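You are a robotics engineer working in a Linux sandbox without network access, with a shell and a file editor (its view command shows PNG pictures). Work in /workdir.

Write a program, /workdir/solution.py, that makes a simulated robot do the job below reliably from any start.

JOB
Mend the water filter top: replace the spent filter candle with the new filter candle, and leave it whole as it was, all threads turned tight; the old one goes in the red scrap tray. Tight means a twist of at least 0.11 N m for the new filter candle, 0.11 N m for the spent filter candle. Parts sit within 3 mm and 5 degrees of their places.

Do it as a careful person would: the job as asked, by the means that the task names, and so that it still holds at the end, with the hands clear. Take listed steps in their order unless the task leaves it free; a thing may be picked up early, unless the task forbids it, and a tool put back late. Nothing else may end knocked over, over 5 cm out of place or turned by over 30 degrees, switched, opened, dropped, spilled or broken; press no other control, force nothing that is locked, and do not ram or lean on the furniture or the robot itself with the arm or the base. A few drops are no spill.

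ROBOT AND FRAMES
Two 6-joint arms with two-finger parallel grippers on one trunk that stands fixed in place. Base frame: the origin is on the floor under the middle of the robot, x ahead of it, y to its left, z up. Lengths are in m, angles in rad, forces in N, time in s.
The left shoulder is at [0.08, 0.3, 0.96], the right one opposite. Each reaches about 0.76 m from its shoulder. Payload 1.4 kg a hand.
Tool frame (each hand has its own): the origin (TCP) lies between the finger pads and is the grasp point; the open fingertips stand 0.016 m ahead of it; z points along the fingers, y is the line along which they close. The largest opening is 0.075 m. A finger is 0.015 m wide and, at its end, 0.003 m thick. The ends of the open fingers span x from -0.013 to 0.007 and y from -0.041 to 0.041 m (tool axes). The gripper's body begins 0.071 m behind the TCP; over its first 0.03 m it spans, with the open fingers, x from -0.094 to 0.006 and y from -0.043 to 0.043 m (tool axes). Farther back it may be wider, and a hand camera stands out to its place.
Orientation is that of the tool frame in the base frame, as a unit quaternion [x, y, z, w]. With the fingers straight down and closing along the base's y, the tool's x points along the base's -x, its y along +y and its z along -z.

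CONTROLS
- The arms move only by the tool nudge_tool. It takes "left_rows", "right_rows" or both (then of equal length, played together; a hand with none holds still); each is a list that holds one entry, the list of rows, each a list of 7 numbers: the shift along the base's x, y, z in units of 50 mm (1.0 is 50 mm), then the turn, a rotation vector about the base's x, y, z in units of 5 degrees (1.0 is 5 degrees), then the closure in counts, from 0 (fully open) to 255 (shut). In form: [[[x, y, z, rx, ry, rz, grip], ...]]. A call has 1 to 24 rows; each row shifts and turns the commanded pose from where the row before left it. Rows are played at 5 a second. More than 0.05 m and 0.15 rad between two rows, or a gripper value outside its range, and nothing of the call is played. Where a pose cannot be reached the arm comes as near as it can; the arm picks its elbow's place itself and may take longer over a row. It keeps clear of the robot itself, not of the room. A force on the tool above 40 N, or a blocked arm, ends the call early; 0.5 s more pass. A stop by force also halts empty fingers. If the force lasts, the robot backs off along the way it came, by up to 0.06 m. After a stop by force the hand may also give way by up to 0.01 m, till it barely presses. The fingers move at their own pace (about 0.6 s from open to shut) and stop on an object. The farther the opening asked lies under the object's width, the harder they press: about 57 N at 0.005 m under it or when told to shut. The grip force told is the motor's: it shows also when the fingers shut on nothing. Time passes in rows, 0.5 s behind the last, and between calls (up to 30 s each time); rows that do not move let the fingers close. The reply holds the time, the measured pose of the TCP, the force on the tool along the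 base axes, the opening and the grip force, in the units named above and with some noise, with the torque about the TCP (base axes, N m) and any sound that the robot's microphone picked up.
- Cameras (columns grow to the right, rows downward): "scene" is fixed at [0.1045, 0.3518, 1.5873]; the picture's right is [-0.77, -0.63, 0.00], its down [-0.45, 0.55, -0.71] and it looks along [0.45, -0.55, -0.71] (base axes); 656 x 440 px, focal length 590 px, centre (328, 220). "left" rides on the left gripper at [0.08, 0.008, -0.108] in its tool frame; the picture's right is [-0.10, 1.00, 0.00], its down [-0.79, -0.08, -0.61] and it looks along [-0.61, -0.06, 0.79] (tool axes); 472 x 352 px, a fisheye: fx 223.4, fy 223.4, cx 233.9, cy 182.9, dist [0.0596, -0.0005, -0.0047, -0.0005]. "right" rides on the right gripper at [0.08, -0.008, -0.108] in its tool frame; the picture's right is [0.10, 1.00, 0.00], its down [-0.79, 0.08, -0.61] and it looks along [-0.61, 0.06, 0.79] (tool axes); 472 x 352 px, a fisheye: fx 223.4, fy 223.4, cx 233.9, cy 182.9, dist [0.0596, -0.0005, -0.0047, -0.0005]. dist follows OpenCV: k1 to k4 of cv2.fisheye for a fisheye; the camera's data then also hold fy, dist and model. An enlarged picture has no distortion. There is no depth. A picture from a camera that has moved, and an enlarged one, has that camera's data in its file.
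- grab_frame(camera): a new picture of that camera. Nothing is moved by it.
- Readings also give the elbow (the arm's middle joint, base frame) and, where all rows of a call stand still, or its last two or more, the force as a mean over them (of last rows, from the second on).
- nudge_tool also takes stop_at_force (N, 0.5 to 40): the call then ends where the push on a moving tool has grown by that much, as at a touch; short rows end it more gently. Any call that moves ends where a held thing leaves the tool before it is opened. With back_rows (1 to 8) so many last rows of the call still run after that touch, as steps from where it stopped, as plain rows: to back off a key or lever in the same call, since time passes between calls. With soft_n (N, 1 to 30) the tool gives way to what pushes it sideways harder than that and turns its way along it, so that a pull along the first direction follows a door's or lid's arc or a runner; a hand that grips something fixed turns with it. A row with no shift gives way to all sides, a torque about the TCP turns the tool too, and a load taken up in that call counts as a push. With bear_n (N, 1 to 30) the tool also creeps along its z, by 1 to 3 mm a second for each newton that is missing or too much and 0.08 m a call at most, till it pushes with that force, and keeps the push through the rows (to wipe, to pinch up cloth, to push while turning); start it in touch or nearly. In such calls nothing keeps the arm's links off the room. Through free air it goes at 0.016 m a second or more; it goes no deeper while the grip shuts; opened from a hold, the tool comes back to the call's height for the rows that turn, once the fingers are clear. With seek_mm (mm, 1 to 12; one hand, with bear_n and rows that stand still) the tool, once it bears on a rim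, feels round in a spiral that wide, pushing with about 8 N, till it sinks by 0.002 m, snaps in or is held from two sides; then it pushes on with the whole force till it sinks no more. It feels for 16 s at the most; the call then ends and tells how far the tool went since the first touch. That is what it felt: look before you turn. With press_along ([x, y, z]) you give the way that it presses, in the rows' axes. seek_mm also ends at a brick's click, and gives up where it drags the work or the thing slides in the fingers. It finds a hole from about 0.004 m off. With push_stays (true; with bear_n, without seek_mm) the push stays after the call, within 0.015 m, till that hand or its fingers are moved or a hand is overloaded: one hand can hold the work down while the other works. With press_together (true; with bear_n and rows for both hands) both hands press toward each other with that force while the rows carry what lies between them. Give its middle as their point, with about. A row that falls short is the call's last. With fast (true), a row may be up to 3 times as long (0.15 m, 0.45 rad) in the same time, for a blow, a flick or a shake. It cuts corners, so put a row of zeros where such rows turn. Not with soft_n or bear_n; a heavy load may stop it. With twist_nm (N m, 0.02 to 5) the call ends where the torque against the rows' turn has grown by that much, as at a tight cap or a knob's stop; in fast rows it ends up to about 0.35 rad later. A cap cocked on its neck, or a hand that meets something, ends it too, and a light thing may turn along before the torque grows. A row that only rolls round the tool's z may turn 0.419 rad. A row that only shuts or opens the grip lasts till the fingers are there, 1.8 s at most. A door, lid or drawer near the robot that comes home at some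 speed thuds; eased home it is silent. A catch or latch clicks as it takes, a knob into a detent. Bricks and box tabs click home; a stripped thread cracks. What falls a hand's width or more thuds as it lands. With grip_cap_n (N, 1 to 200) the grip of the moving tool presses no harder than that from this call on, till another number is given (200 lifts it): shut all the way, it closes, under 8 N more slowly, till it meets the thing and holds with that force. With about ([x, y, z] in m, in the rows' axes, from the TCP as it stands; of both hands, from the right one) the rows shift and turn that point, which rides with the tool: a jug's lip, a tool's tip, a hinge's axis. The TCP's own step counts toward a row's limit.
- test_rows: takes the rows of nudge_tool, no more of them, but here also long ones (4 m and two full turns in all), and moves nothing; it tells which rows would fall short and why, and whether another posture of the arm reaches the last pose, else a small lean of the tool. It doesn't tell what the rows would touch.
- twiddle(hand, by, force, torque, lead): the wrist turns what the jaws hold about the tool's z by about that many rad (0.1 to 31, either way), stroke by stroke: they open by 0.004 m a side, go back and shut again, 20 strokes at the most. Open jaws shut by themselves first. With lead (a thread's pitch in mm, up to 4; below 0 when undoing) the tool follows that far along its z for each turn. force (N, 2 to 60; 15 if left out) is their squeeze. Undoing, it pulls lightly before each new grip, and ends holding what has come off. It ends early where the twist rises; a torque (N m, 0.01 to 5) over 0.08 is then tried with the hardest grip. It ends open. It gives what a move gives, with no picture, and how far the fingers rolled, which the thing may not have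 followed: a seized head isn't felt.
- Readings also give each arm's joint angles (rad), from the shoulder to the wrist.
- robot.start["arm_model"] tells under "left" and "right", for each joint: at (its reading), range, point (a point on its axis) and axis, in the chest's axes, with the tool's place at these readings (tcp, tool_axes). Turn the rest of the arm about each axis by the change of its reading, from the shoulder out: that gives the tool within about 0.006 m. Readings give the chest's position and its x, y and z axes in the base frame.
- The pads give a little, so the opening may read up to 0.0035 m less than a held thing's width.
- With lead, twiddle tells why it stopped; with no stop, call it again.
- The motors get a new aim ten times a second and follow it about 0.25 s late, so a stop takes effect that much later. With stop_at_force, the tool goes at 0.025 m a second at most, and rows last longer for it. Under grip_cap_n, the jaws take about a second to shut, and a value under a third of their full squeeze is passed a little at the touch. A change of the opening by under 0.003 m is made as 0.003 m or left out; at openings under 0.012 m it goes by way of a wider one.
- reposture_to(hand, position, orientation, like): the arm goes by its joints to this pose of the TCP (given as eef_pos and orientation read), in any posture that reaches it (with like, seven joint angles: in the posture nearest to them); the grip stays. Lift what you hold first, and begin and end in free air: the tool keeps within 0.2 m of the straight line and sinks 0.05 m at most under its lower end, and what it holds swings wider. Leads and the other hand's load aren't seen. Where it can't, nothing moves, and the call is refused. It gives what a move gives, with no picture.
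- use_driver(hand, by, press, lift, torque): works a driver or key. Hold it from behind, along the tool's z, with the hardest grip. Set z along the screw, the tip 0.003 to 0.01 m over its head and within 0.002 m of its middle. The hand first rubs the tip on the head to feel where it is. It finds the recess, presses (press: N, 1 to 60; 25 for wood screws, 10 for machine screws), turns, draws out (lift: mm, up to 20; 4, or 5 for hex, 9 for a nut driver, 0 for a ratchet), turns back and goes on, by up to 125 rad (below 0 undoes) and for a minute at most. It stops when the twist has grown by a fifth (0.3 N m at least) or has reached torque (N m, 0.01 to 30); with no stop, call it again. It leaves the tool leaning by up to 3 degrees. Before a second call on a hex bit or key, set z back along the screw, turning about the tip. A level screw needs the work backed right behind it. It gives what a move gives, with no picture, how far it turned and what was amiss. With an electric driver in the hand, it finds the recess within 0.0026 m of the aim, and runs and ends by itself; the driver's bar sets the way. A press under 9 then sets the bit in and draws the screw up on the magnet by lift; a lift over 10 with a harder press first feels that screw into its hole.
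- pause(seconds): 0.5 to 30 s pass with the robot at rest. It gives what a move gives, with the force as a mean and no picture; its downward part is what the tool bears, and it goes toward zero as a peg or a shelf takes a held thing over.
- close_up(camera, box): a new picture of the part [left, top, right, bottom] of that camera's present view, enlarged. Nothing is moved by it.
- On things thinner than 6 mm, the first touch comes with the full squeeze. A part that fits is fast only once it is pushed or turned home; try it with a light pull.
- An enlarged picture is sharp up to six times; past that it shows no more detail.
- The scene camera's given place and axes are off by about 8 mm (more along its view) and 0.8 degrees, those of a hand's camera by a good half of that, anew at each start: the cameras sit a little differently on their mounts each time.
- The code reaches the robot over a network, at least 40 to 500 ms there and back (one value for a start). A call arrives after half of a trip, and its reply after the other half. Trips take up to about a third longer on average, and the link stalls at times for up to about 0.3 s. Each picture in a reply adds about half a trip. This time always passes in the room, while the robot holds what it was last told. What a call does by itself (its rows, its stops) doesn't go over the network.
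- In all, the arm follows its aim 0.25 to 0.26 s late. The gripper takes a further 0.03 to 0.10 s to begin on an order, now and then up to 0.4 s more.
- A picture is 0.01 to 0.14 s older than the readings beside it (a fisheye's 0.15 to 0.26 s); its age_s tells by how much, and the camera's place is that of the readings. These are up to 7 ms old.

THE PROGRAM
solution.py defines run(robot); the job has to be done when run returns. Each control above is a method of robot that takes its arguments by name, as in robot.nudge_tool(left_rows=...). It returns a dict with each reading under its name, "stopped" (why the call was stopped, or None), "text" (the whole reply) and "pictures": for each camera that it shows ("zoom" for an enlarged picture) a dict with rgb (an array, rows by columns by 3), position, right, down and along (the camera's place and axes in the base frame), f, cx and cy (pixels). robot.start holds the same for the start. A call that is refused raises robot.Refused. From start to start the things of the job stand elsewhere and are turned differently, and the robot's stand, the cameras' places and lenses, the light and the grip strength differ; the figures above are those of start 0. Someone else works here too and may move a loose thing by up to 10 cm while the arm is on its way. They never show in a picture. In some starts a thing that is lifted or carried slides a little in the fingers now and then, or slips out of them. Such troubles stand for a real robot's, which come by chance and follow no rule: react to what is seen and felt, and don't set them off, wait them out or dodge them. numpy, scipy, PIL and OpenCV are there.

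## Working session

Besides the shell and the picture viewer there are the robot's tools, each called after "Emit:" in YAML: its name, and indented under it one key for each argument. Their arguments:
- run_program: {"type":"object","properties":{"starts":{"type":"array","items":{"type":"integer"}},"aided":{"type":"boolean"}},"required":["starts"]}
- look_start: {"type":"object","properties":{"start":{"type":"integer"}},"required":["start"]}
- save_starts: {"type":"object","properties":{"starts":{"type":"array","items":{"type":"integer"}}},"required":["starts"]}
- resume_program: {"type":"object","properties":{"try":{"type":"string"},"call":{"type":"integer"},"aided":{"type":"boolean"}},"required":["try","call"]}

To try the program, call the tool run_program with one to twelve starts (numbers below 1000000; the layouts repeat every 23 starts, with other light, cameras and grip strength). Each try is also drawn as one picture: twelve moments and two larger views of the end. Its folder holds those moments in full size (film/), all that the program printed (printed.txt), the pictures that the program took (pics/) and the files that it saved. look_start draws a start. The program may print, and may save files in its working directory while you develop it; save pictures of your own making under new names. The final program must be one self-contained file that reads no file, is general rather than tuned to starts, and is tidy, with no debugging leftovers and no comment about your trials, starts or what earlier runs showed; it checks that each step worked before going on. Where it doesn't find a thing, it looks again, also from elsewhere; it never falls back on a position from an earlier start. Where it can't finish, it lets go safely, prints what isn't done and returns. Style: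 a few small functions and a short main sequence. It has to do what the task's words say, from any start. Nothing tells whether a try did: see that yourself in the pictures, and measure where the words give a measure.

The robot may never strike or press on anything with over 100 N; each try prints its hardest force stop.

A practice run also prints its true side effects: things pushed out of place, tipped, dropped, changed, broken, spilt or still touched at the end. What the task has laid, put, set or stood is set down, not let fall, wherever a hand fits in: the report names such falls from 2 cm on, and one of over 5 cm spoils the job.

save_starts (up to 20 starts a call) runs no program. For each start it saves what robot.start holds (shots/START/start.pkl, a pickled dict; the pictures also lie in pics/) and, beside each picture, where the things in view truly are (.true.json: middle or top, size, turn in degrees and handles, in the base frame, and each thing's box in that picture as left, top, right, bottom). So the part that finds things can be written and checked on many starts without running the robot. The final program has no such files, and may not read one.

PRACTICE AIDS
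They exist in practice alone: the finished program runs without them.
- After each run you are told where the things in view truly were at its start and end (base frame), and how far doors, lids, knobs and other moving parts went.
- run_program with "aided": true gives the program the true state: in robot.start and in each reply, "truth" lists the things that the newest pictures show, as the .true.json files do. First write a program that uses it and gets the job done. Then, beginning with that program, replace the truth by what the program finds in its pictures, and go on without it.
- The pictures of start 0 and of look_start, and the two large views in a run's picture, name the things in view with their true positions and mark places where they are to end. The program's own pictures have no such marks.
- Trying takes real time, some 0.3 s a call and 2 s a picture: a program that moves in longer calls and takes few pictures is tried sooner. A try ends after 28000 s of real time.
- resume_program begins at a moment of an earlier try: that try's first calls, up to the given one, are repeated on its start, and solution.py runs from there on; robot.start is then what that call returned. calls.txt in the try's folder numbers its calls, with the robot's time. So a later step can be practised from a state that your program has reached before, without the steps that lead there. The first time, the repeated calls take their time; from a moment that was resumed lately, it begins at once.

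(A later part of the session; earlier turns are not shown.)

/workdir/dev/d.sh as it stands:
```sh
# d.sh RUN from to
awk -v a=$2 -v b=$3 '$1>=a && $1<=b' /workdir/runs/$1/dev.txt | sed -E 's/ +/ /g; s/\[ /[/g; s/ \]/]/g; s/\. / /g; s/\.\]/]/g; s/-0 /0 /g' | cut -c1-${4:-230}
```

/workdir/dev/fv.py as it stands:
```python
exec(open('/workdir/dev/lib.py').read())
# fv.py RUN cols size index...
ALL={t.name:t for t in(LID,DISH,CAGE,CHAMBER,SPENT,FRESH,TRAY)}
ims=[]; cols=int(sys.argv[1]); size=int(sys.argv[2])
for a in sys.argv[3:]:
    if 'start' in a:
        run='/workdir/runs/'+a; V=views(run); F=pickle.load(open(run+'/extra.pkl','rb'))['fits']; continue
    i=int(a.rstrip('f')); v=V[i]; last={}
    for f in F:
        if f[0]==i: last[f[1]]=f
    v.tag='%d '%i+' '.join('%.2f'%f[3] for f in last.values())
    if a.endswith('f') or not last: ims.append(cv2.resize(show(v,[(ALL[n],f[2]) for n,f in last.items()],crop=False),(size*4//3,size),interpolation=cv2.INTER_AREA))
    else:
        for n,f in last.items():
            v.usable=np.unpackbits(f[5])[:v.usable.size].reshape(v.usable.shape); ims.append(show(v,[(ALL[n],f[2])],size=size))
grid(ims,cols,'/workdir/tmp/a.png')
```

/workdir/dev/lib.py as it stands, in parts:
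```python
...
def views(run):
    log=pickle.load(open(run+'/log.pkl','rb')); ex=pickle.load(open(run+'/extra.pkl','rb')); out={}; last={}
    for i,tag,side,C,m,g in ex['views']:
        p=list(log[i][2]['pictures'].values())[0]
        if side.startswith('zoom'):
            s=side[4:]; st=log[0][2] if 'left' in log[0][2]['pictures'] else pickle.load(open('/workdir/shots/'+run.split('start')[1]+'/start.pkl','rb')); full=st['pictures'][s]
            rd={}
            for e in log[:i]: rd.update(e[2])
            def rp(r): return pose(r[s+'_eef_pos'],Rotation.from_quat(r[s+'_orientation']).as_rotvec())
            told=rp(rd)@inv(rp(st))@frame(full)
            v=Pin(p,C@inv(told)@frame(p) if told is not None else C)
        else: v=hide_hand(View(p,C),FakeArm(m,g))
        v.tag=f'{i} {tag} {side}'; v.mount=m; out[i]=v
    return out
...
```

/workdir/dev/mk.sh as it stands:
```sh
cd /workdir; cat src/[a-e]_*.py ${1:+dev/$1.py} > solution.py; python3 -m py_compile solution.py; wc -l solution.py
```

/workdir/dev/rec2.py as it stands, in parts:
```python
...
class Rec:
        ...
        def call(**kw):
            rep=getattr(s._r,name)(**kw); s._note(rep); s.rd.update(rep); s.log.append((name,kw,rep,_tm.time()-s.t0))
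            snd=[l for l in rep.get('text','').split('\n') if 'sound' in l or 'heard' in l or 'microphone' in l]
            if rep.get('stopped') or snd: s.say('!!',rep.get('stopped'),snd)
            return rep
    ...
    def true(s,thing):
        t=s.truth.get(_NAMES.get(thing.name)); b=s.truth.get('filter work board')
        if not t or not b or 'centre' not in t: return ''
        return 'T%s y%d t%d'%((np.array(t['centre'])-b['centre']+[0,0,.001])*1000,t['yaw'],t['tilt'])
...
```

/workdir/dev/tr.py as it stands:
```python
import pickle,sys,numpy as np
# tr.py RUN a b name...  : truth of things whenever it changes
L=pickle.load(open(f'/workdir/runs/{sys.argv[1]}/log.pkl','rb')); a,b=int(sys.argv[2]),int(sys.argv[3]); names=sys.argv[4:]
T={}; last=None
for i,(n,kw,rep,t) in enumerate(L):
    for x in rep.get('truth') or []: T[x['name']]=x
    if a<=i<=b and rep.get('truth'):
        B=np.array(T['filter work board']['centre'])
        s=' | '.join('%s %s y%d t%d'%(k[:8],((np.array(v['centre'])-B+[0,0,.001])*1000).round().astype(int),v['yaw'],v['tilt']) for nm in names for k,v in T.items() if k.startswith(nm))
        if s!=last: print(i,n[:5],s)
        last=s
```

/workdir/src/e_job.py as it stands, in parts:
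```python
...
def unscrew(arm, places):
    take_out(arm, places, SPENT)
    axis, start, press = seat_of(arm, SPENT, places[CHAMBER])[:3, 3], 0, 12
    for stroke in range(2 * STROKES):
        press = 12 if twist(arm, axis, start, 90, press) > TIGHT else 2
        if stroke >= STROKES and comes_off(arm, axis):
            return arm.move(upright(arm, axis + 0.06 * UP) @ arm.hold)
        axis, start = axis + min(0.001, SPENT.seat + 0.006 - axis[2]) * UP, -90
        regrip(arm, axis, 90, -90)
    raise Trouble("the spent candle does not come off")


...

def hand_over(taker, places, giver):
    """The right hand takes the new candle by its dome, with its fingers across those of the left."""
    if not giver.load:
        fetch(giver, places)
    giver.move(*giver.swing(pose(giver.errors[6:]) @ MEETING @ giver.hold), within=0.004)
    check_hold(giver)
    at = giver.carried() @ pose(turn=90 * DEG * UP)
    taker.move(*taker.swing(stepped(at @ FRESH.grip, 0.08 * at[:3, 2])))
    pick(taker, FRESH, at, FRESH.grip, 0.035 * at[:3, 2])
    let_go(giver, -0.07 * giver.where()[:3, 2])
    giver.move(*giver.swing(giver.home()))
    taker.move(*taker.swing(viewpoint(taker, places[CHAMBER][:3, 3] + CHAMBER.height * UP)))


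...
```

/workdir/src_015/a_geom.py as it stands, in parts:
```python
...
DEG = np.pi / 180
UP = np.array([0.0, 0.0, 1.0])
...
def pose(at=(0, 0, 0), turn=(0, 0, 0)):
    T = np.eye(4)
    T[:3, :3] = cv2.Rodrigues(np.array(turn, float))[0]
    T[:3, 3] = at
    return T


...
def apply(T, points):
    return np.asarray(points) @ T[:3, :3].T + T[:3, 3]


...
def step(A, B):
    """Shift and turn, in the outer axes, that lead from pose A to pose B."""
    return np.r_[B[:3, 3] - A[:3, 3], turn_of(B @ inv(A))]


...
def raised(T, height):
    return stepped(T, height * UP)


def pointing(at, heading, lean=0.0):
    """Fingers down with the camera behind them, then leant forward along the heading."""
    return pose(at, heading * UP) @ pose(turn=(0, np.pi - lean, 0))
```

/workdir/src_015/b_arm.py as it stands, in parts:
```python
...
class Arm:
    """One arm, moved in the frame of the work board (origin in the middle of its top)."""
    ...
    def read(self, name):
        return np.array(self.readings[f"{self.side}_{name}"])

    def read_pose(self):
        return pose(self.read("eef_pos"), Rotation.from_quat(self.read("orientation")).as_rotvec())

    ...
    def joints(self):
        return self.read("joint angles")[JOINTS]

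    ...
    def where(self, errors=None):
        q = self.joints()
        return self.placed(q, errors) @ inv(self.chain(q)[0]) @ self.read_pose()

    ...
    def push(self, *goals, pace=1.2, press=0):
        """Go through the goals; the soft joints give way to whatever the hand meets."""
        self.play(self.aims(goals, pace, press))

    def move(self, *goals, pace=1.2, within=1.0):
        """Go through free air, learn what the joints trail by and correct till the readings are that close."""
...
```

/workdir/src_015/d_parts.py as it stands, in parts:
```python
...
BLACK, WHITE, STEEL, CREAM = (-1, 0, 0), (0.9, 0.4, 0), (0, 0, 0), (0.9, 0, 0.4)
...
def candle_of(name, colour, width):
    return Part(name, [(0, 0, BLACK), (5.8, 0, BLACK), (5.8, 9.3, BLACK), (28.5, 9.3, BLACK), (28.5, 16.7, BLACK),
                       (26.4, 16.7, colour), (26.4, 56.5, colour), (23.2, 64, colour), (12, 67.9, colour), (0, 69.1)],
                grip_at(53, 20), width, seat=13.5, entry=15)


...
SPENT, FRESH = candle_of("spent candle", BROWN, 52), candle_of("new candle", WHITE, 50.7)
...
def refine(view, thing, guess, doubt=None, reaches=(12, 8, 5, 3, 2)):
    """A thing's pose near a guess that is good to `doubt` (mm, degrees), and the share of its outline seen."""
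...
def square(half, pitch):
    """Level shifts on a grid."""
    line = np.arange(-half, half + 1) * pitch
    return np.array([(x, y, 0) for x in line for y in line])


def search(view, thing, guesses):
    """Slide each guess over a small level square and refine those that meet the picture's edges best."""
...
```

```bash
cd /workdir && python3 - <<'E'
import pickle,glob,numpy as np
np.set_printoptions(precision=3,suppress=True,linewidth=200)
for d in sorted(glob.glob('/workdir/runs/01[25]_start*')):
    L=pickle.load(open(d+'/log.pkl','rb'))
    for i,(n,kw,rep,t) in enumerate(L):
        tx=rep.get('text','')
        if i and ('out of reach' in tx or rep.get('stopped')):
            side='right' if 'right_rows' in kw else 'left'
            print(d[-11:],i,len(kw[side+'_rows'][0]),[l[:330] for l in tx.split('\n') if 'reach' in l or 'stopped' in l],np.array(rep[side+'_joint angles']))
E
python3 - <<'E'
import pickle,numpy as np
np.set_printoptions(precision=3,suppress=True,linewidth=200)
L=pickle.load(open('/workdir/runs/015_start53/log.pkl','rb'))
print(np.array(L[0][2]['arm_model']['right']['range']))
for i in list(range(614,625))+[635,636,637,638]:
    n,kw,rep,t=L[i]
    r=np.array(kw['right_rows'][0]) if 'right_rows' in kw else None
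    print(i,n,None if r is None else (len(r),r[:,:3].sum(0)*50,r[:,3:6].sum(0)*5,r[-1,6]),rep.get('right_eef_pos'),rep.get('right_contact_force'))
E
```

```text
012_start23 182 16 ['right hand out of reach, approached as far as the arm can: row 2 (row 2: joint 4 at its end (1 is at the shoulder); short by 0.022 m and 0.035 rad)'] [0.007 0.96  0.    0.78  1.529 1.735 1.517]
012_start23 199 23 ['right hand out of reach, approached as far as the arm can: row 9 (row 9: joint 6 at its end (1 is at the shoulder); short by 0.002 m and 0.07 rad)'] [-0.04   0.436  0.     1.457  1.344  1.667  2.042]
012_start24 15 2 ['right hand out of reach, approached as far as the arm can: row 1 (row 1: the arm would meet the other arm; short by 0.012 m and 0.035 rad)'] [ 0.648  0.925  0.     0.602  1.264  1.571 -0.117]
012_start24 176 2 ['right hand out of reach, approached as far as the arm can: row 1 (row 1: the arm would meet the other arm; short by 0.014 m and 0.035 rad)'] [ 0.637  0.876  0.     0.675  1.293  1.573 -0.113]
012_start24 179 3 ['right hand out of reach, approached as far as the arm can: row 1 (row 1: the arm would meet the other arm; short by 0.025 m and 0.017 rad)'] [ 0.639  0.878  0.     0.677  1.293  1.573 -0.113]
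012_start24 193 2 ['right hand out of reach, approached as far as the arm can: row 1 (row 1: the arm would meet the other arm; short by 0.009 m and 0.017 rad)'] [ 0.639  0.876  0.     0.822  1.203  1.576 -0.113]
012_start24 210 2 ['right hand out of reach, approached as far as the arm can: row 1 (row 1: the arm would meet the other arm; short by 0.009 m and 0.017 rad)'] [ 0.635  0.86   0.     0.819  1.204  1.578 -0.11 ]
012_start25 15 2 ['right hand out of reach, approached as far as the arm can: row 1 (row 1: the arm would meet the other arm; short by 0.008 m and 0.017 rad)'] [ 0.648  0.969  0.     0.522  1.312  1.593 -0.044]
012_start25 18 5 ['right hand out of reach, approached as far as the arm can: row 1 (row 1: the arm would meet the other arm; short by 0.028 m and 0.052 rad)'] [ 0.648  0.969  0.     0.534  1.309  1.595 -0.044]
012_start25 19 2 ['right hand out of reach, approached as far as the arm can: row 1 (row 1: the arm would meet the other arm; short by 0.037 m and 0.07 rad)'] [ 0.648  0.969  0.     0.536  1.309  1.595 -0.044]
012_start25 22 11 ['right hand out of reach, approached as far as the arm can: row 6 (row 6: joint 4 at its end (1 is at the shoulder); short by 0.01 m and 0.017 rad)'] [ 0.26   0.93   0.     0.389  1.517  1.59  -0.052]
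012_start25 31 4 ['right hand out of reach, approached as far as the arm can: row 1 (row 1: joint 4 at its end (1 is at the shoulder); short by 0.016 m and 0.035 rad)'] [ 0.236  0.93   0.     0.325  1.518  1.62  -0.023]
012_start25 45 6 ['right hand out of reach, approached as far as the arm can: row 2 (row 2: joint 4 at its end (1 is at the shoulder); short by 0.018 m and 0.052 rad)'] [ 0.237  0.972  0.     0.346  1.487  1.611 -0.026]
012_start25 129 11 ['stopped in row 11 (right hand): the force on the tool passed its limit at 44 N (the readings are from after the stop); the commanded pose is now the measured one'] [ 0.379 -0.047  0.     2.021  0.649  1.676 -0.014]
012_start25 219 10 ['right hand out of reach, approached as far as the arm can: row 9 (row 9: the arm would meet the other arm; short by 0.005 m and 0.017 rad)'] [ 0.644  0.937  0.     0.583  1.367  1.578 -0.045]
012_start25 220 2 ['right hand out of reach, approached as far as the arm can: row 1 (row 1: the arm would meet the other arm; short by 0.019 m and 0.07 rad)'] [ 0.648  0.941  0.     0.574  1.37   1.578 -0.045]
012_start25 223 9 ['right hand out of reach, approached as far as the arm can: row 1 (row 1: the arm would meet the other arm; short by 0.04 m and 0.14 rad)'] [ 0.648  0.941  0.     0.574  1.37   1.578 -0.045]
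012_start25 224 2 ['right hand out of reach, approached as far as the arm can: row 1 (row 1: the arm would meet the other arm; short by 0.022 m and 0.035 rad)'] [ 0.648  0.941  0.     0.574  1.37   1.578 -0.045]
012_start25 230 3 ["right hand out of reach, approached as far as the arm can: row 2 (row 2: the arm can't take that pose from this posture; short by 0.008 m and 0.017 rad)"] [ 0.63   1.103  0.     0.325  1.464  1.518 -0.038]
012_start25 236 5 ['right hand out of reach, approached as far as the arm can: row 2 (row 2: joint 4 at its end (1 is at the shoulder); short by 0.038 m and 0.105 rad)'] [ 0.571  1.051  0.     0.524  1.504  1.583 -0.035]
012_start25 238 5 ['right hand out of reach, approached as far as the arm can: row 1 (row 1: joint 4 at its end (1 is at the shoulder); short by 0.02 m and 0.017 rad)'] [ 0.567  1.051  0.     0.52   1.522  1.583 -0.037]
012_start25 268 6 ['right hand out of reach, approached as far as the arm can: row 5 (row 5: joint 4 at its end (1 is at the shoulder); short by 0.01 m and 0.035 rad)'] [ 0.389  1.066  0.     0.339  1.52   1.592 -0.031]
012_start27 487 10 ["right hand out of reach, approached as far as the arm can: row 8 (row 8: the arm can't take that pose from this posture; short by 0.007 m and 0.017 rad)"] [-0.12   1.004  0.     0.339  1.445  1.597  0.002]
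012_start27 537 11 ['right hand out of reach, approached as far as the arm can: row 5 (row 5: joint 4 at its end (1 is at the shoulder); short by 0.009 m and 0.052 rad)'] [-0.136  0.799  0.     0.581  1.513  1.59  -0.014]
012_start27 550 5 ['right hand out of reach, approached as far as the arm can: row 2 (row 2: joint 4 at its end (1 is at the shoulder); short by 0.034 m and 0.035 rad)'] [-0.136  0.85   0.     0.464  1.555  1.597 -0.003]
012_start27 552 7 ['right hand out of reach, approached as far as the arm can: row 1 (row 1: joint 4 at its end (1 is at the shoulder); short by 0.026 m and 0.035 rad)'] [-0.136  0.867  0.     0.431  1.559  1.595 -0.003]
012_start27 557 4 ['right hand out of reach, approached as far as the arm can: row 2 (row 2: joint 4 at its end (1 is at the shoulder); short by 0.01 m and 0.035 rad)'] [-0.148  0.976  0.     0.372  1.56   1.58  -0.028]
012_start29 42 15 ["right hand out of reach, approached as far as the arm can: row 9 (row 9: the arm can't take that pose from this posture; short by 0.012 m and 0.017 rad)"] [-0.843  1.042  0.     0.346  1.398  1.562 -0.002]
012_start29 57 8 ['right hand out of reach, approached as far as the arm can: row 1 (row 1: joint 4 at its end (1 is at the shoulder); short by 0.032 m and 0.017 rad)'] [-0.866  0.906  0.     0.541  1.534  1.559 -0.002]
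012_start29 95 13 ['right hand out of reach, approached as far as the arm can: row 8 (row 8: joint 4 at its end (1 is at the shoulder); short by 0.006 m and 0.122 rad)'] [-0.96   0.974  0.     0.276  1.527  1.752  0.426]
012_start29 103 11 ['right hand out of reach, approached as far as the arm can: row 3 (row 3: joint 4 at its end (1 is at the shoulder); short by 0.004 m and 0.07 rad)'] [-0.887  0.93   0.     0.38   1.527  1.749  0.349]
012_start29 104 8 ["right hand out of reach, approached as far as the arm can: row 2 (row 2: the arm can't take that pose from this posture; short by 0.024 m and 0.087 rad)"] [-0.894  0.993  0.     0.283  1.415  1.744  0.255]
012_start29 112 7 ['right hand out of reach, approached as far as the arm can: row 6 (row 6: joint 4 at its end (1 is at the shoulder); short by 0.006 m and 0.017 rad)'] [-0.833  0.719  0.     0.475  1.515  1.73   0.147]
012_start30 253 4 ['stopped in row 4 (right hand): the held thing left the tool; the commanded pose is now the measured one'] [ 0.12   0.166  0.     2.248  0.33   1.534 -0.038]
015_start48 177 7 ['right hand out of reach, approached as far as the arm can: row 4 (row 4: the arm would meet the other arm; short by 0.011 m and 0.017 rad)'] [ 1.021  1.084  0.     0.466  1.129  2.007 -0.044]
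015_start48 183 8 ['right hand out of reach, approached as far as the arm can: row 5 (row 5: the arm would meet the other arm; short by 0.015 m and 0.017 rad)'] [ 1.025  1.098  0.     0.442  1.134  2.007 -0.051]
015_start48 189 8 ['right hand out of reach, approached as far as the arm can: row 5 (row 5: the arm would meet the other arm; short by 0.013 m and 0.017 rad)'] [ 1.023  1.127  0.     0.38   1.166  2.005 -0.042]
015_start53 623 1 ["right hand out of reach, approached as far as the arm can: row 1 (row 1: the arm can't take that pose from this posture; short by 0.0 m and 0.052 rad)"] [ 0.126 -0.124  0.     2.246  0.389  1.576 -0.03 ]
015_start53 638 4 ['stopped in row 4 (right hand): the force on the tool passed its limit at 40 N (the readings are from after the stop); the commanded pose is now the measured one'] [ 0.134 -0.12   0.     2.224  0.489  1.583 -0.021]
[[-2.583  3.019]
 [-1.536  2.059]
 [ 0.     0.   ]
 [ 0.035  3.054]
 [-1.536  1.536]
 [ 0.035  3.107]
 [-2.059  2.059]]
614 nudge_tool (2, array([ -3.678,  -1.742, -12.436]), array([-0.047,  1.996,  0.561]), np.float64(255.0)) [0.3886, -0.2602, 0.9356] [-1.5, -0.1, -1.9]
615 nudge_tool (3, array([  0.28 ,   0.273, -13.439]), array([-0.187, -0.145, -0.602]), np.float64(255.0)) [0.3913, -0.2605, 0.9255] [0.8, -0.2, 0.2]
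616 nudge_tool (2, array([ 0.001,  0.013, -0.019]), array([0.437, 0.057, 0.058]), np.float64(255.0)) [0.3913, -0.2607, 0.9255] [0.8, 0.5, -0.6]
617 nudge_tool (2, array([-1.675,  1.693, -2.089]), array([0.054, 0.212, 0.176]), np.float64(255.0)) [0.3916, -0.2598, 0.9249] [-0.1, 0.2, 2.8]
618 nudge_tool (2, array([-6.541, -2.68 , -4.308]), array([-0.193,  1.723, -0.386]), np.float64(255.0)) [0.3913, -0.2608, 0.9246] [-1.6, 0.4, 1.7]
619 nudge_tool (2, array([-1.596, -0.183, -1.768]), array([-0.529,  0.418, -0.105]), np.float64(255.0)) [0.3912, -0.2606, 0.9245] [0.4, 0.1, 3.6]
620 nudge_tool (2, array([-1.641,  0.104, -1.773]), array([-0.039,  0.482, -0.018]), np.float64(255.0)) [0.3912, -0.2595, 0.9244] [0.5, -0.3, 5.1]
621 nudge_tool (2, array([-1.378, -2.136, -1.756]), array([-0.083,  0.478, -0.34 ]), np.float64(255.0)) [0.3913, -0.261, 0.9244] [0.8, 0.2, 5.8]
622 nudge_tool (2, array([-1.725,  1.623, -1.405]), array([-0.106,  0.473,  0.249]), np.float64(255.0)) [0.3909, -0.2601, 0.9244] [-0.5, 0.2, 5.1]
623 nudge_tool (1, array([0., 0., 0.]), array([-0.,  0., -0.]), np.float64(84.99999999999999)) [0.3916, -0.2603, 0.925] [1.2, 0.5, 0.8]
624 nudge_tool (7, array([ -9.299,  -4.078, 116.218]), array([-2.434, 22.397,  0.52 ]), np.float64(84.99999999999999)) [0.3694, -0.2644, 1.0274] [-3.2, 0.0, -1.7]
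635 nudge_tool (2, array([ 0.036, -0.394, -0.203]), array([-0.345,  0.007,  0.516]), np.float64(84.99999999999999)) [0.3879, -0.2597, 0.9591] [0.4, 0.2, -1.1]
636 pause None [0.388, -0.2595, 0.9593] [0.4, -0.1, -1.9]
637 grab_frame None None None
638 nudge_tool (4, array([-15.883,  -1.759, -68.577]), array([-0.404,  4.787, -0.386]), np.float64(84.99999999999999)) [0.3755, -0.2604, 0.922] [0.5, -0.9, 1.4]
```

```bash
cd /workdir && python3 dev/tr.py 012_start30 246 262 'filter ch' 'new' | cut -c1-120; bash dev/d.sh 012_start30 244 256 200; cat runs/012_start30/printed.txt | head -20; ls runs/012_start30; cat dev/slip.py | head -30
```

```text
246 nudge filter c [  -6 -200   61] y-89 t0 | new filt [  -6 -202   55] y-132 t12
248 nudge filter c [  -6 -200   61] y-89 t0 | new filt [  -5 -202   67] y-132 t12
249 nudge filter c [  -6 -200   61] y-89 t0 | new filt [  -4 -199  143] y-43 t11
250 nudge filter c [  -6 -200   61] y-89 t0 | new filt [  -7 -199  140] y-42 t12
253 nudge filter c [  -6 -200   61] y-89 t0 | new filt [  38 -193   47] y-41 t54
244 365 screw_in.start_thread.lower PUSH 2 at [-19.4 -196.3 87.7] miss [0.6 0.5 -4.7] e [0 0.7 0.4 -1.2 -0.1 0] F [-1 0 3.2] Tz 0.0 g50.7
245 366 screw_in.start_thread.lower RELAX [-18.5 -197 89] T[-6 -199 56] y-41 t11
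246 370 screw_in.start_thread.twist PUSH 5 at [-11.1 -186.7 83.1] miss [1.8 0.7 1.9] e [-0.1 -0.5 0.2 -0.3 -0.2 0.4] F [-1.6 0.3 1.9] Tz 0.05 g50.7
247 371 screw_in.start_thread.comes_off RELAX [-10.1 -187.4 83.9] T[-6 -202 55] y-132 t12
248 372 screw_in.start_thread.comes_off PUSH at [-8.4 -187.6 96.9] miss [-1.7 0.2 -1] e [0.1 0.1 0.2 0.2 0 -0] F [0.1 0.3 -3.2] Tz 0.04 g50.7
252 378 screw_in.start_thread.line_up.hover.check_hold SEE new can 0.56 [-8.3 -192.8 142.3] tilt [1.3 1.2] T[-7 -199 140] y-42 t12 T[-6 -200 61] y-89 t0
252 378 screw_in.start_thread.line_up SEE chamber 0.65 [-7.4 -192.5 61.5] tilt [1.1 1.2] T[-6 -200 61] y-89 t0 
253 381 screw_in.start_thread.line_up.hover.travel !! stopped in row 4 (right hand): the held thing left the tool; the commanded pose is now the measured one []
screw_in: stopped in row 4 (right hand): the held thing left the tool; the commanded pose is now the measured one
screw_in: the new candle is not to be found
screw_in: the new candle is not to be found
Not done: the new candle is not to be found
calls 294 pictures 46 time 450.3 real 1168
calls.txt
dev.txt
extra.pkl
film
film.png
log.pkl
pics
printed.txt
solution.py
exec(open('/workdir/dev/lib.py').read())
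np.set_printoptions(precision=0)
N={'chamber lid':25,'strainer dish':52,'candle cage':21,'spent filter candle':52,'new filter candle':51}
for run in sys.argv[1:]:
    L=pickle.load(open(f'/workdir/runs/{run}/log.pkl','rb')); print('==',run); seg={}; rest={}
    for i,(n,kw,rep,t) in enumerate(L):
        T={x['name']:x for x in rep.get('truth') or []}
        if n=='grab_frame' or not T or 'right_eef_pos' not in rep: continue
        for h in('left','right'):
            H=pose(rep[h+'_eef_pos'],Rotation.from_quat(rep[h+'_orientation']).as_rotvec()); held=None
            if rep[h+'_grasp_force']>5:
                for k in N:
                    if k in T and abs(rep[h+'_finger_gap']*1000-N[k])<4 and norm(T[k]['centre']-H[:3,3])<.07 and (held is None or norm(T[k]['centre']-H[:3,3])<norm(T[held]['centre']-H[:3,3])): held=k
            if held:
                p=apply(inv(H),np.array(T[held]['centre']))*1000; old=seg.get(h)
                if old and old[0]==held and norm(p-old[1])>4.5: print('  ',i,'t%.0f'%rep['time_s'],h,held,'jump',p-old[1],'tilt',old[2],T[held]['tilt'],'z%.0f'%(T[held]['centre'][2]*1000-747),'moved %.0f'%(norm(H[:3,3]-old[3])*1000),'turn %.0f'%(norm(turn_of(H@inv(old[4])))/DEG))
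                seg[h]=(held,p,T[held]['tilt'],H[:3,3],H)
            else: seg[h]=None
        for k,x in T.items():
            if 'centre' not in x: continue
            c=np.array(x['centre']); d=min(norm(c-rep[h+'_eef_pos']) for h in('left','right'))
            if k in rest and norm(c-rest[k][0])>.012 and d>.13 and rest[k][1]>.13: print('  ',i,'t%.0f'%rep['time_s'],'MOVED',k,(c-rest[k][0])*1000,'hand %.0f'%(d*1000))
            rest[k]=(c,d)
```

```bash
cd /workdir && cat > tmp/fr.py <<'E'
exec(open('/workdir/dev/lib.py').read())
np.set_printoptions(precision=1)
N=candle_of('new candle',STEEL,50.7); H=candle_of('new candle',(0.3,0.3,0),50.7)
for s in (46,47,49,50,51,52,53,54,55,56,57):
    run='/workdir/runs/015_start%d'%s; V=views(run); F=pickle.load(open(run+'/extra.pkl','rb'))['fits']
    L=pickle.load(open(run+'/log.pkl','rb')); B=np.array([t for e in L[:30] for t in e[2].get('truth') or [] if t['name']=='filter work board'][0]['centre'])
    done=set(); out=[]
    for i,name,T,sh,g,us,tr in F:
        tag=V[i].tag.split()[1].split('.'); k=(tag[0],tag[-2] if tag[-1] in('look','looked') else tag[-1],'pick' in tag)
        k=(tag[0][:3],'pick' in tag)
        if name=='spent candle' and k==('uns',True) and k not in done: done.add(k); out.append('sp z%.1f'%(apply(T,FRESH.height/2*UP)*1000)[2])
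        if name!='new candle' or k[0] not in('tig','che') or k in done: continue
        done.add(k); t=(np.array(tr['centre'])-B+[0,0,.001])*1000
        r=[]
        for P in FRESH,N,H:
            A,q=search(V[i],P,[g]); r.append('%.2f%s'%(q,(apply(A,P.height/2*UP)*1000-t).round().astype(int)))
        out.append('%s%s '%(k[0],'P' if k[1] else '')+' '.join(r))
    print(s,re.sub(' +',' ',' | '.join(out)) if 0 else ' | '.join(out).replace('[ ','[').replace('  ',' '))
E
python3 tmp/fr.py
```

```text
46 sp z48.2 | tig 0.60[3 0 -2] 0.70[1 0 0] 0.61[3 0 -2] | tigP 0.65[0 -3 1] 0.69[0 -3 1] 0.65[0 -3 1] | che 0.41[14 1 11] 0.69[0 0 2] 0.50[1 0 0]
47 sp z49.4 | tig 0.53[0 3 2] 0.65[-1 3 4] 0.53[0 3 2] | tigP 0.64[-2 2 3] 0.70[-2 2 3] 0.63[-2 2 3] | che 0.57[0 3 1] 0.68[-2 3 4] 0.57[0 3 1]
49 sp z49.3 | tig 0.65[1 1 0] 0.74[-2 1 3] 0.64[1 1 0] | tigP 0.63[0 -1 1] 0.67[0 -1 2] 0.63[0 -1 1] | che 0.57[0 0 1] 0.73[-1 0 2] 0.55[0 0 1]
50 sp z48.9 | tig 0.61[1 1 -2] 0.72[-1 1 1] 0.59[1 1 -2] | tigP 0.59[2 -2 0] 0.62[-1 -2 2] 0.60[-1 -2 2] | che 0.58[-1 0 0] 0.72[-1 0 1] 0.59[-1 0 0]
51 sp z48.9 | tig 0.56[-1 3 0] 0.70[-3 3 3] 0.55[-1 3 0] | tigP 0.64[0 3 1] 0.68[0 3 1] 0.61[0 3 1] | che 0.60[0 2 -1] 0.69[-2 2 2] 0.59[-1 2 -1]
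52 sp z48.1 | tig 0.62[2 0 -3] 0.73[-1 0 1] 0.62[1 0 -3] | tigP 0.63[0 -2 0] 0.71[0 -2 0] 0.62[0 -2 0] | che 0.52[-1 -1 -1] 0.69[-2 0 1] 0.51[-1 -1 -1]
53 sp z49.0 | tig 0.62[1 4 0] 0.65[-1 4 3] 0.62[1 4 0] | tigP 0.61[-2 2 2] 0.65[-2 2 2] 0.61[-2 2 2] | che 0.62[1 4 -2] 0.72[-2 4 3] 0.62[1 4 -2]
54 sp z47.6 | tig 0.53[-1 1 1] 0.73[-3 1 4] 0.51[-1 1 1] | tigP 0.63[0 0 0] 0.64[0 0 0] 0.65[0 0 0] | che 0.53[-1 1 0] 0.68[-3 1 3] 0.52[-2 1 0]
55 sp z49.5 | tig 0.46[11 0 9] 0.69[-2 -1 3] 0.49[11 0 9] | tigP 0.68[0 -4 2] 0.69[0 -4 2] 0.68[0 -4 2] | che 0.39[13 0 5] 0.72[-2 -2 1] 0.60[-1 -2 -1]
56 sp z50.4 | tig 0.61[-1 4 1] 0.68[-2 4 5] 0.59[-1 4 2] | tigP 0.59[-1 3 3] 0.62[-1 3 3] 0.59[-1 3 3] | che 0.54[-1 4 0] 0.72[-2 4 3] 0.54[-1 4 0]
57 sp z48.5 | tig 0.61[0 0 0] 0.73[-2 0 4] 0.60[0 0 0] | tigP 0.56[0 -1 1] 0.63[0 -1 1] 0.55[0 -1 1] | che 0.54[-1 -1 1] 0.69[-3 -1 4] 0.52[-1 -1 1]
```

```bash
cd /workdir && python3 dev/fv.py 3 340 015_start48 176f 26f 015_start57 166f 170f 015_start46 $(grep "scrap.find SEE" runs/015_start46/dev.txt | head -1 | cut -d' ' -f1)f $(grep "line_up SEE" runs/015_start46/dev.txt | head -1 | cut -d' ' -f1)f; for s in $(seq 46 57); do grep -E "scrap\S* SEE scrap|survey.find.* SEE scrap" runs/015_start$s/dev.txt | sed -E 's/ +/ /g; s/\[ /[/g; s/\. / /g; s/^[0-9]+ [0-9]+ //; s/SEE scrap t//' | tail -3 | cut -c1-90 | awk '{printf "%s | ", $0}' | sed -E 's/T\[[^]]*\] y-?[0-9]+ t0//; s/T\[[^]]*\] y-?[0-9]+ t0//'; echo; done
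```

```text
survey.find.find  0.91 [-15.8 -10.4 9.7] tilt [-0.8 1 ]   | scrap.find  0.86 [-13.4 -10 11.7] tilt [-1 0.8]   | scrap  0.90 [-12.3 -12.1 11 ] tilt [-2 1.7] T[-15 -13 15.] y-24 t0  | 
survey.find  0.88 [19.3 85.1 12.2] tilt [0.2 0.1]   | scrap.find  0.93 [18.9 86.4 12.1] tilt [1 -0.7]   | scrap  0.90 [18.4 82.6 16.6] tilt [-0.3 -0.3] T[19 76 15.] y-76 t0  | 
scrap.find  0.84 [-78.4 146.2 3.7] tilt [-8.6 -0.7]   | scrap.find  0.88 [-77.1 145.3 5.1] tilt [-9.2 -1.3]   | scrap.find  0.86 [-77.3 145.2 4.5] tilt [-9 -1.1] T[-71 124 15.] y47 t0  | 
survey.find  0.68 [-23.4 79.4 8.7] tilt [-0.5 -4.6]   | scrap.find  0.92 [-47.5 82.3 11.4] tilt [-0.1 -0.3]   | scrap  0.81 [-45.8 75.6 10.7] tilt [-0.4 0.7] T[-45 76 15.] y-179 t0  | 
survey.find  0.85 [-4 59.2 5.2] tilt [-3.2 -0.7]   | scrap.find  0.95 [-3.1 58.4 10.8] tilt [-0.2 -0.6]   | scrap  0.84 [-2.9 53.7 9.9] tilt [0 -0.8] T[0 52 15.] y7 t0  | 
survey.find.find  0.76 [-91.1 136.1 1.7] tilt [1.8 -6.7]   | scrap.find  0.85 [-93.9 140.5 5.9] tilt [1.4 -5.3]   | scrap  0.79 [-95.1 132.2 17.2] tilt [-0.1 -4 ] T[-87 128 15.] y-80 t0  | 
survey.find.find  0.92 [51.1 15.9 1.5] tilt [-2.9 -2.4]   | scrap.find  0.92 [48.7 16.8 9 ] tilt [-0.9 -1.2]   | scrap  0.86 [49.5 7.8 8.6] tilt [-0.3 0.8] T[49 12 15.] y-163 t0  | 
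survey.find  0.90 [31.1 57.7 6.1] tilt [-0.7 -1.4]   | scrap.find  0.90 [30.3 66 6.4] tilt [-3.2 -0.4]   | scrap  0.85 [30.9 54.5 12.4] tilt [-0.6 -0.4] T[34 49 15.] y131 t0  | 
survey.find.find  0.89 [-6.5 -9.1 0.2] tilt [-3.6 -1.7]   | scrap.find  0.92 [-4.4 -6.9 8.2] tilt [-0.9 -0.5]   | scrap  0.90 [-3.2 -14.6 8.6] tilt [-1.7 -0.3] T[-4 -12 15.] y-158 t0  | 
survey.find.find  0.91 [-74.9 115.6 8 ] tilt [-0.3 -1.8]   | scrap.find  0.85 [-73.5 120.2 9.7] tilt [-0.7 -2.3]   | scrap  0.83 [-71.5 112.2 13.5] tilt [0.2 -1.1] T[-70 114 15.] y139 t0  | 
survey.find.find  0.90 [-80 95.9 9.9] tilt [0.3 -2.2]   | scrap.find  0.93 [-77.4 102.5 4.6] tilt [-0.8 -3.2]   | scrap  0.91 [-75.8 96.1 14.5] tilt [-2 0.2] T[-76 89 15.] y69 t0  | 
scrap  0.35 [-28.2 120.4 -8.8] tilt [-5.8 -3.8]   | scrap.find  0.92 [-36.2 123.3 1.8] tilt [-5.4 -2.8]   | scrap  0.62 [-26.7 115.9 -0.8] tilt [-5.2 -1.4] T[-30 112 15.] y-126 t0  | 
```

View /workdir/tmp/a.png

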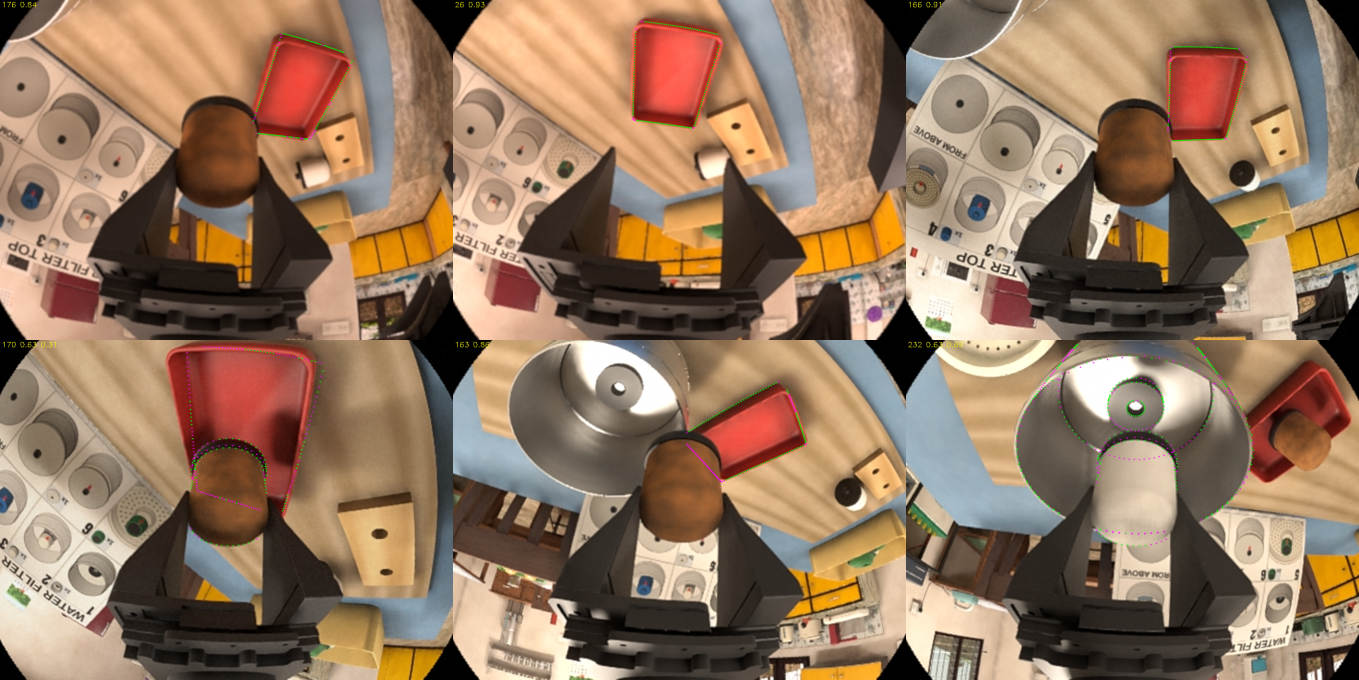

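```bash
cd /workdir && cat > tmp/fr.py <<'E'
exec(open('/workdir/dev/lib.py').read())
from multiprocessing import Pool
np.set_printoptions(precision=1)
N=candle_of('new candle',STEEL,50.7)
def lying(point, heading):
    return pose(point + 0.027 * UP, heading * UP) @ pose(turn=(0, 94.5 * DEG, 0)) @ pose(-0.0345 * UP)
def f(s):
    run='/workdir/runs/015_start%d'%s; V=views(run); F=pickle.load(open(run+'/extra.pkl','rb'))['fits']
    L=pickle.load(open(run+'/log.pkl','rb')); B=np.array([t for e in L[:30] for t in e[2].get('truth') or [] if t['name']=='filter work board'][0]['centre'])
    done=set(); out=[]
    for i,name,T,sh,g,us,tr in F:
        tag=V[i].tag.split()[1].split('.')
        k=('F' if 'fetch' in tag else 'H' if 'hand_over' in tag else 'L' if 'line_up' in tag else '')+('p' if 'pick' in tag else 'c' if 'check_hold' in tag else '')
        if name!='new candle' or k not in('F','Fp','Hc','Hp','Lc') or k in done: continue
        done.add(k); t=(np.array(tr['centre'])-B+[0,0,.001])*1000
        r=[]
        for P in FRESH,N:
            if k=='F': A,q=search(V[i],P,[lying(np.array([0,.28,0])+d,u) for u in np.arange(0,360,20)*DEG for d in square(3,.045)])
            elif k[1]=='p': A,q=search(V[i],P,[g])
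            else: A,q=refine(V[i],P,g,(3,1,4,.7,.7,.1))
            r.append('%.2f%s'%(q,(apply(A,P.height/2*UP)*1000-t).round().astype(int)))
        out.append(k+' '+' '.join(r))
    return '%d '%s+' | '.join(out).replace('[ ','[').replace('  ',' ').replace('  ',' ')
print('\n'.join(Pool(6).map(f,(46,47,49,50,51,52,53,54,55,56,57))))
E
time python3 tmp/fr.py; nproc
```

```text
46 F 0.90[-1 1 -1] 0.90[-1 1 -1] | Fp 0.71[-5 0 -2] 0.72[-5 0 -2] | Hc 0.62[-6 -2 4] 0.65[-6 -3 3] | Hp 0.56[-3 2 2] 0.66[-4 0 3] | Lc 0.63[0 -4 2] 0.63[0 -4 2]
47 F 0.87[-2 -2 3] 0.86[-2 -2 3] | Fp 0.78[0 -1 2] 0.80[0 -1 2] | Hc 0.60[-2 -7 7] 0.70[-2 -7 7] | Hp 0.51[-2 6 4] 0.63[-3 5 5] | Lc 0.58[-2 1 5] 0.60[-1 1 4]
49 F 0.77[-4 -5 4] 0.77[-4 -5 4] | Fp 0.72[-11 2 4] 0.72[-11 2 3] | Hc 0.56[-17 7 9] 0.70[-17 7 9] | Hp 0.54[-7 1 3] 0.66[-7 1 4] | Lc 0.65[-1 -1 3] 0.65[-1 -1 3]
50 F 0.82[0 -1 -1] 0.81[0 -1 -1] | Fp 0.71[-2 -1 -2] 0.71[-2 -1 -2] | Hc 0.62[-1 -8 5] 0.72[-1 -9 5] | Hp 0.60[-10 1 6] 0.69[-11 0 6] | Lc 0.66[-2 -2 3] 0.67[-2 -2 3]
51 F 0.86[-1 -1 0] 0.87[-1 -1 0] | Fp 0.77[-2 1 0] 0.78[-2 1 0] | Hc 0.66[-3 -6 6] 0.71[-3 -6 6] | Hp 0.62[-8 3 4] 0.71[-9 2 4] | Lc 0.66[-2 2 3] 0.67[-2 2 2]
52 F 0.79[0 0 -1] 0.80[0 0 -1] | Fp 0.73[-3 0 -2] 0.73[-3 0 -2] | Hc 0.66[-4 -5 5] 0.73[-4 -6 5] | Hp 0.63[-7 0 2] 0.70[-8 -1 2] | Lc 0.62[-2 -3 2] 0.66[-2 -3 2]
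53 F 0.91[0 -3 0] 0.91[0 -3 0] | Fp 0.72[-6 -2 1] 0.75[-6 -2 1] | Hc 0.63[1 -8 5] 0.67[0 -9 5] | Hp 0.60[-5 8 4] 0.68[-6 7 4] | Lc 0.61[-2 3 4] 0.69[-2 3 4]
54 F 0.89[-1 -1 -2] 0.90[-1 -1 -2] | Fp 0.83[-4 -4 -1] 0.83[-4 -4 -1] | Hc 0.72[-1 -6 4] 0.82[-1 -6 4] | Hp 0.61[-10 3 3] 0.67[-11 1 3] | Lc 0.62[-1 1 1] 0.65[-1 1 1]
55 F 0.90[-2 1 -3] 0.90[-2 1 -3] | Fp 0.79[-2 0 -1] 0.79[-2 0 -1] | Hc 0.61[-3 -4 5] 0.69[-3 -5 5] | Hp 0.59[-6 -1 3] 0.70[-6 -1 4] | Lc 0.59[-2 -5 2] 0.63[-2 -5 2]
56 F 0.91[-1 -2 -1] 0.91[-1 -1 -1] | Fp 0.73[-3 -3 0] 0.75[-3 -3 0] | Hc 0.62[-1 -5 6] 0.71[-1 -6 6] | Hp 0.55[-2 7 4] 0.66[-3 6 4] | Lc 0.62[-1 2 4] 0.63[-1 2 4]
57 F 0.87[-2 1 2] 0.89[-2 1 2] | Fp 0.77[-5 1 -2] 0.74[-5 1 -2] | Hc 0.62[-3 -2 4] 0.72[-3 -3 4] | Hp 0.57[-8 0 5] 0.69[-8 0 5] | Lc 0.63[-1 0 3] 0.64[-1 0 2]
2
real	1m22.218s
user	2m32.847s
sys	0m4.558s
```

```bash
cd /workdir && cat > dev/e8.py <<'E'


def run(robot):
    np.set_printoptions(precision=4, suppress=True, linewidth=200)
    readings = dict(robot.start)
    left, right = Arm(robot, "left", readings), Arm(robot, "right", readings)
    a = right
    def show(tag, r=None):
        print(tag, 't', readings['time_s'], 'cmd-read', step(a.read_pose(), a.command), 'q', a.joints(), (r or {}).get('text', '')[:300].split('\n')[0:2])
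    def sync():
        r = a.call("reposture_to", hand=a.side, position=[*map(float, a.read("eef_pos"))], orientation=[*map(float, a.read("orientation"))],
                   like=[*map(float, a.read("joint angles"))])
        return r
    P = pointing(np.array([-0.05, -0.2, 0.25]), 0.2, 0.3)
    a.move(P); show('at P')
    a.move(raised(P, 0.03)); a.move(P); show('at P again')
    before = a.read_pose(); r = sync(); a.command = before; show('sync', r)
    a.target = a.joints()
    a.push(raised(P, 0.03)); a.push(P); show('at P after'); print(step(a.where(), P))
    for k in range(2):
        try:
            a.move(pointing(np.array([-0.2, 0.25, 0.27]), 1.0, 0.3))
        except Trouble as t:
            print('trouble', t)
        show('blocked')
        if k:
            before = a.read_pose(); r = sync(); a.command = before; show('sync', r)
        a.target = a.joints()
        a.push(raised(P, 0.03)); a.push(P); show('at P after block'); print(step(a.where(), P))
E
bash dev/mk.sh e8
```

```text
1087 solution.py
```

Emit:
run_program:
  starts: [0]
  aided: true

```text
start 0: the program ran to its end; ended at 20 s after 13 calls; force stops 0; side effects: none; picture: runs/016_start0/film.png
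truly, at the start (base frame, m): chamber lid middle [0.547, -0.31, 0.889], turned -90.0 degrees; new filter candle middle [0.505, 0.145, 0.774], turned 13.0 degrees; red scrap tray top [0.532, -0.123, 0.751], turned 66.0 degrees; filter chamber middle [0.547, -0.31, 0.808], turned -90.0 degrees; scrap tray middle [0.532, -0.123, 0.762], turned -24.0 degrees; filter work board middle [0.547, -0.11, 0.748], turned -90.0 degrees
truly, at the end (base frame, m): chamber lid middle [0.547, -0.31, 0.889], turned -90.0 degrees; new filter candle middle [0.505, 0.145, 0.774], turned 13.0 degrees; red scrap tray top [0.532, -0.123, 0.751], turned 66.0 degrees; scrap tray middle [0.532, -0.123, 0.762], turned -24.0 degrees; filter chamber middle [0.547, -0.31, 0.808], turned -90.0 degrees; filter work board middle [0.547, -0.11, 0.748], turned -90.0 degrees; leaflet middle [0.83, -0.104, 0.868], turned -90.0 degrees
at P t 1.8 cmd-read [ 0.0053  0.0017 -0.0008 -0.0046 -0.0113  0.0066] q [0.251 0.407 1.26  1.178 1.588 0.047] ['']
at P again t 3.7 cmd-read [-0.0002 -0.0001  0.0048 -0.0051 -0.0188  0.0089] q [0.253 0.408 1.264 1.178 1.59  0.051] ['']
sync t 4.5 cmd-read [ 0.0007  0.0006 -0.0001 -0.0003 -0.      0.002 ] q [0.251 0.405 1.269 1.176 1.588 0.052] ['time_s: 4.5', 'left_eef_pos: [0.3048, 0.3, 1.0205]']
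at P after t 6.5 cmd-read [-0.0006 -0.0002  0.0045 -0.0014 -0.0158  0.004 ] q [0.253 0.408 1.257 1.178 1.59  0.047] ['']
[-0.0004 -0.0002  0.0007  0.0044  0.001  -0.0039]
blocked t 9.3 cmd-read [-0.0005  0.0003 -0.003  -0.009  -0.0029 -0.0029] q [1.173 0.908 0.393 1.501 1.672 0.298] ['']
at P after block t 12.9 cmd-read [ 0.      0.0003  0.0049  0.0005 -0.02   -0.0036] q [0.253 0.403 1.265 1.176 1.587 0.051] ['']
[ 0.001   0.0002  0.0016  0.0022 -0.0032 -0.0003]
blocked t 15.8 cmd-read [ 0.0005  0.0002 -0.0026 -0.0023 -0.0033 -0.0054] q [1.175 0.906 0.394 1.501 1.672 0.297] ['']
sync t 16.6 cmd-read [ 0.0003  0.     -0.0014 -0.0046  0.0005 -0.0013] q [1.175 0.908 0.386 1.506 1.67  0.295] ['time_s: 16.6', 'left_eef_pos: [0.3048, 0.3, 1.0205]']
at P after block t 20.1 cmd-read [-0.0008  0.0018  0.0058  0.0105 -0.019   0.0005] q [0.251 0.403 1.278 1.168 1.587 0.051] ['']
[ 0.0016  0.0006  0.0039  0.0004 -0.0074  0.0013]
```

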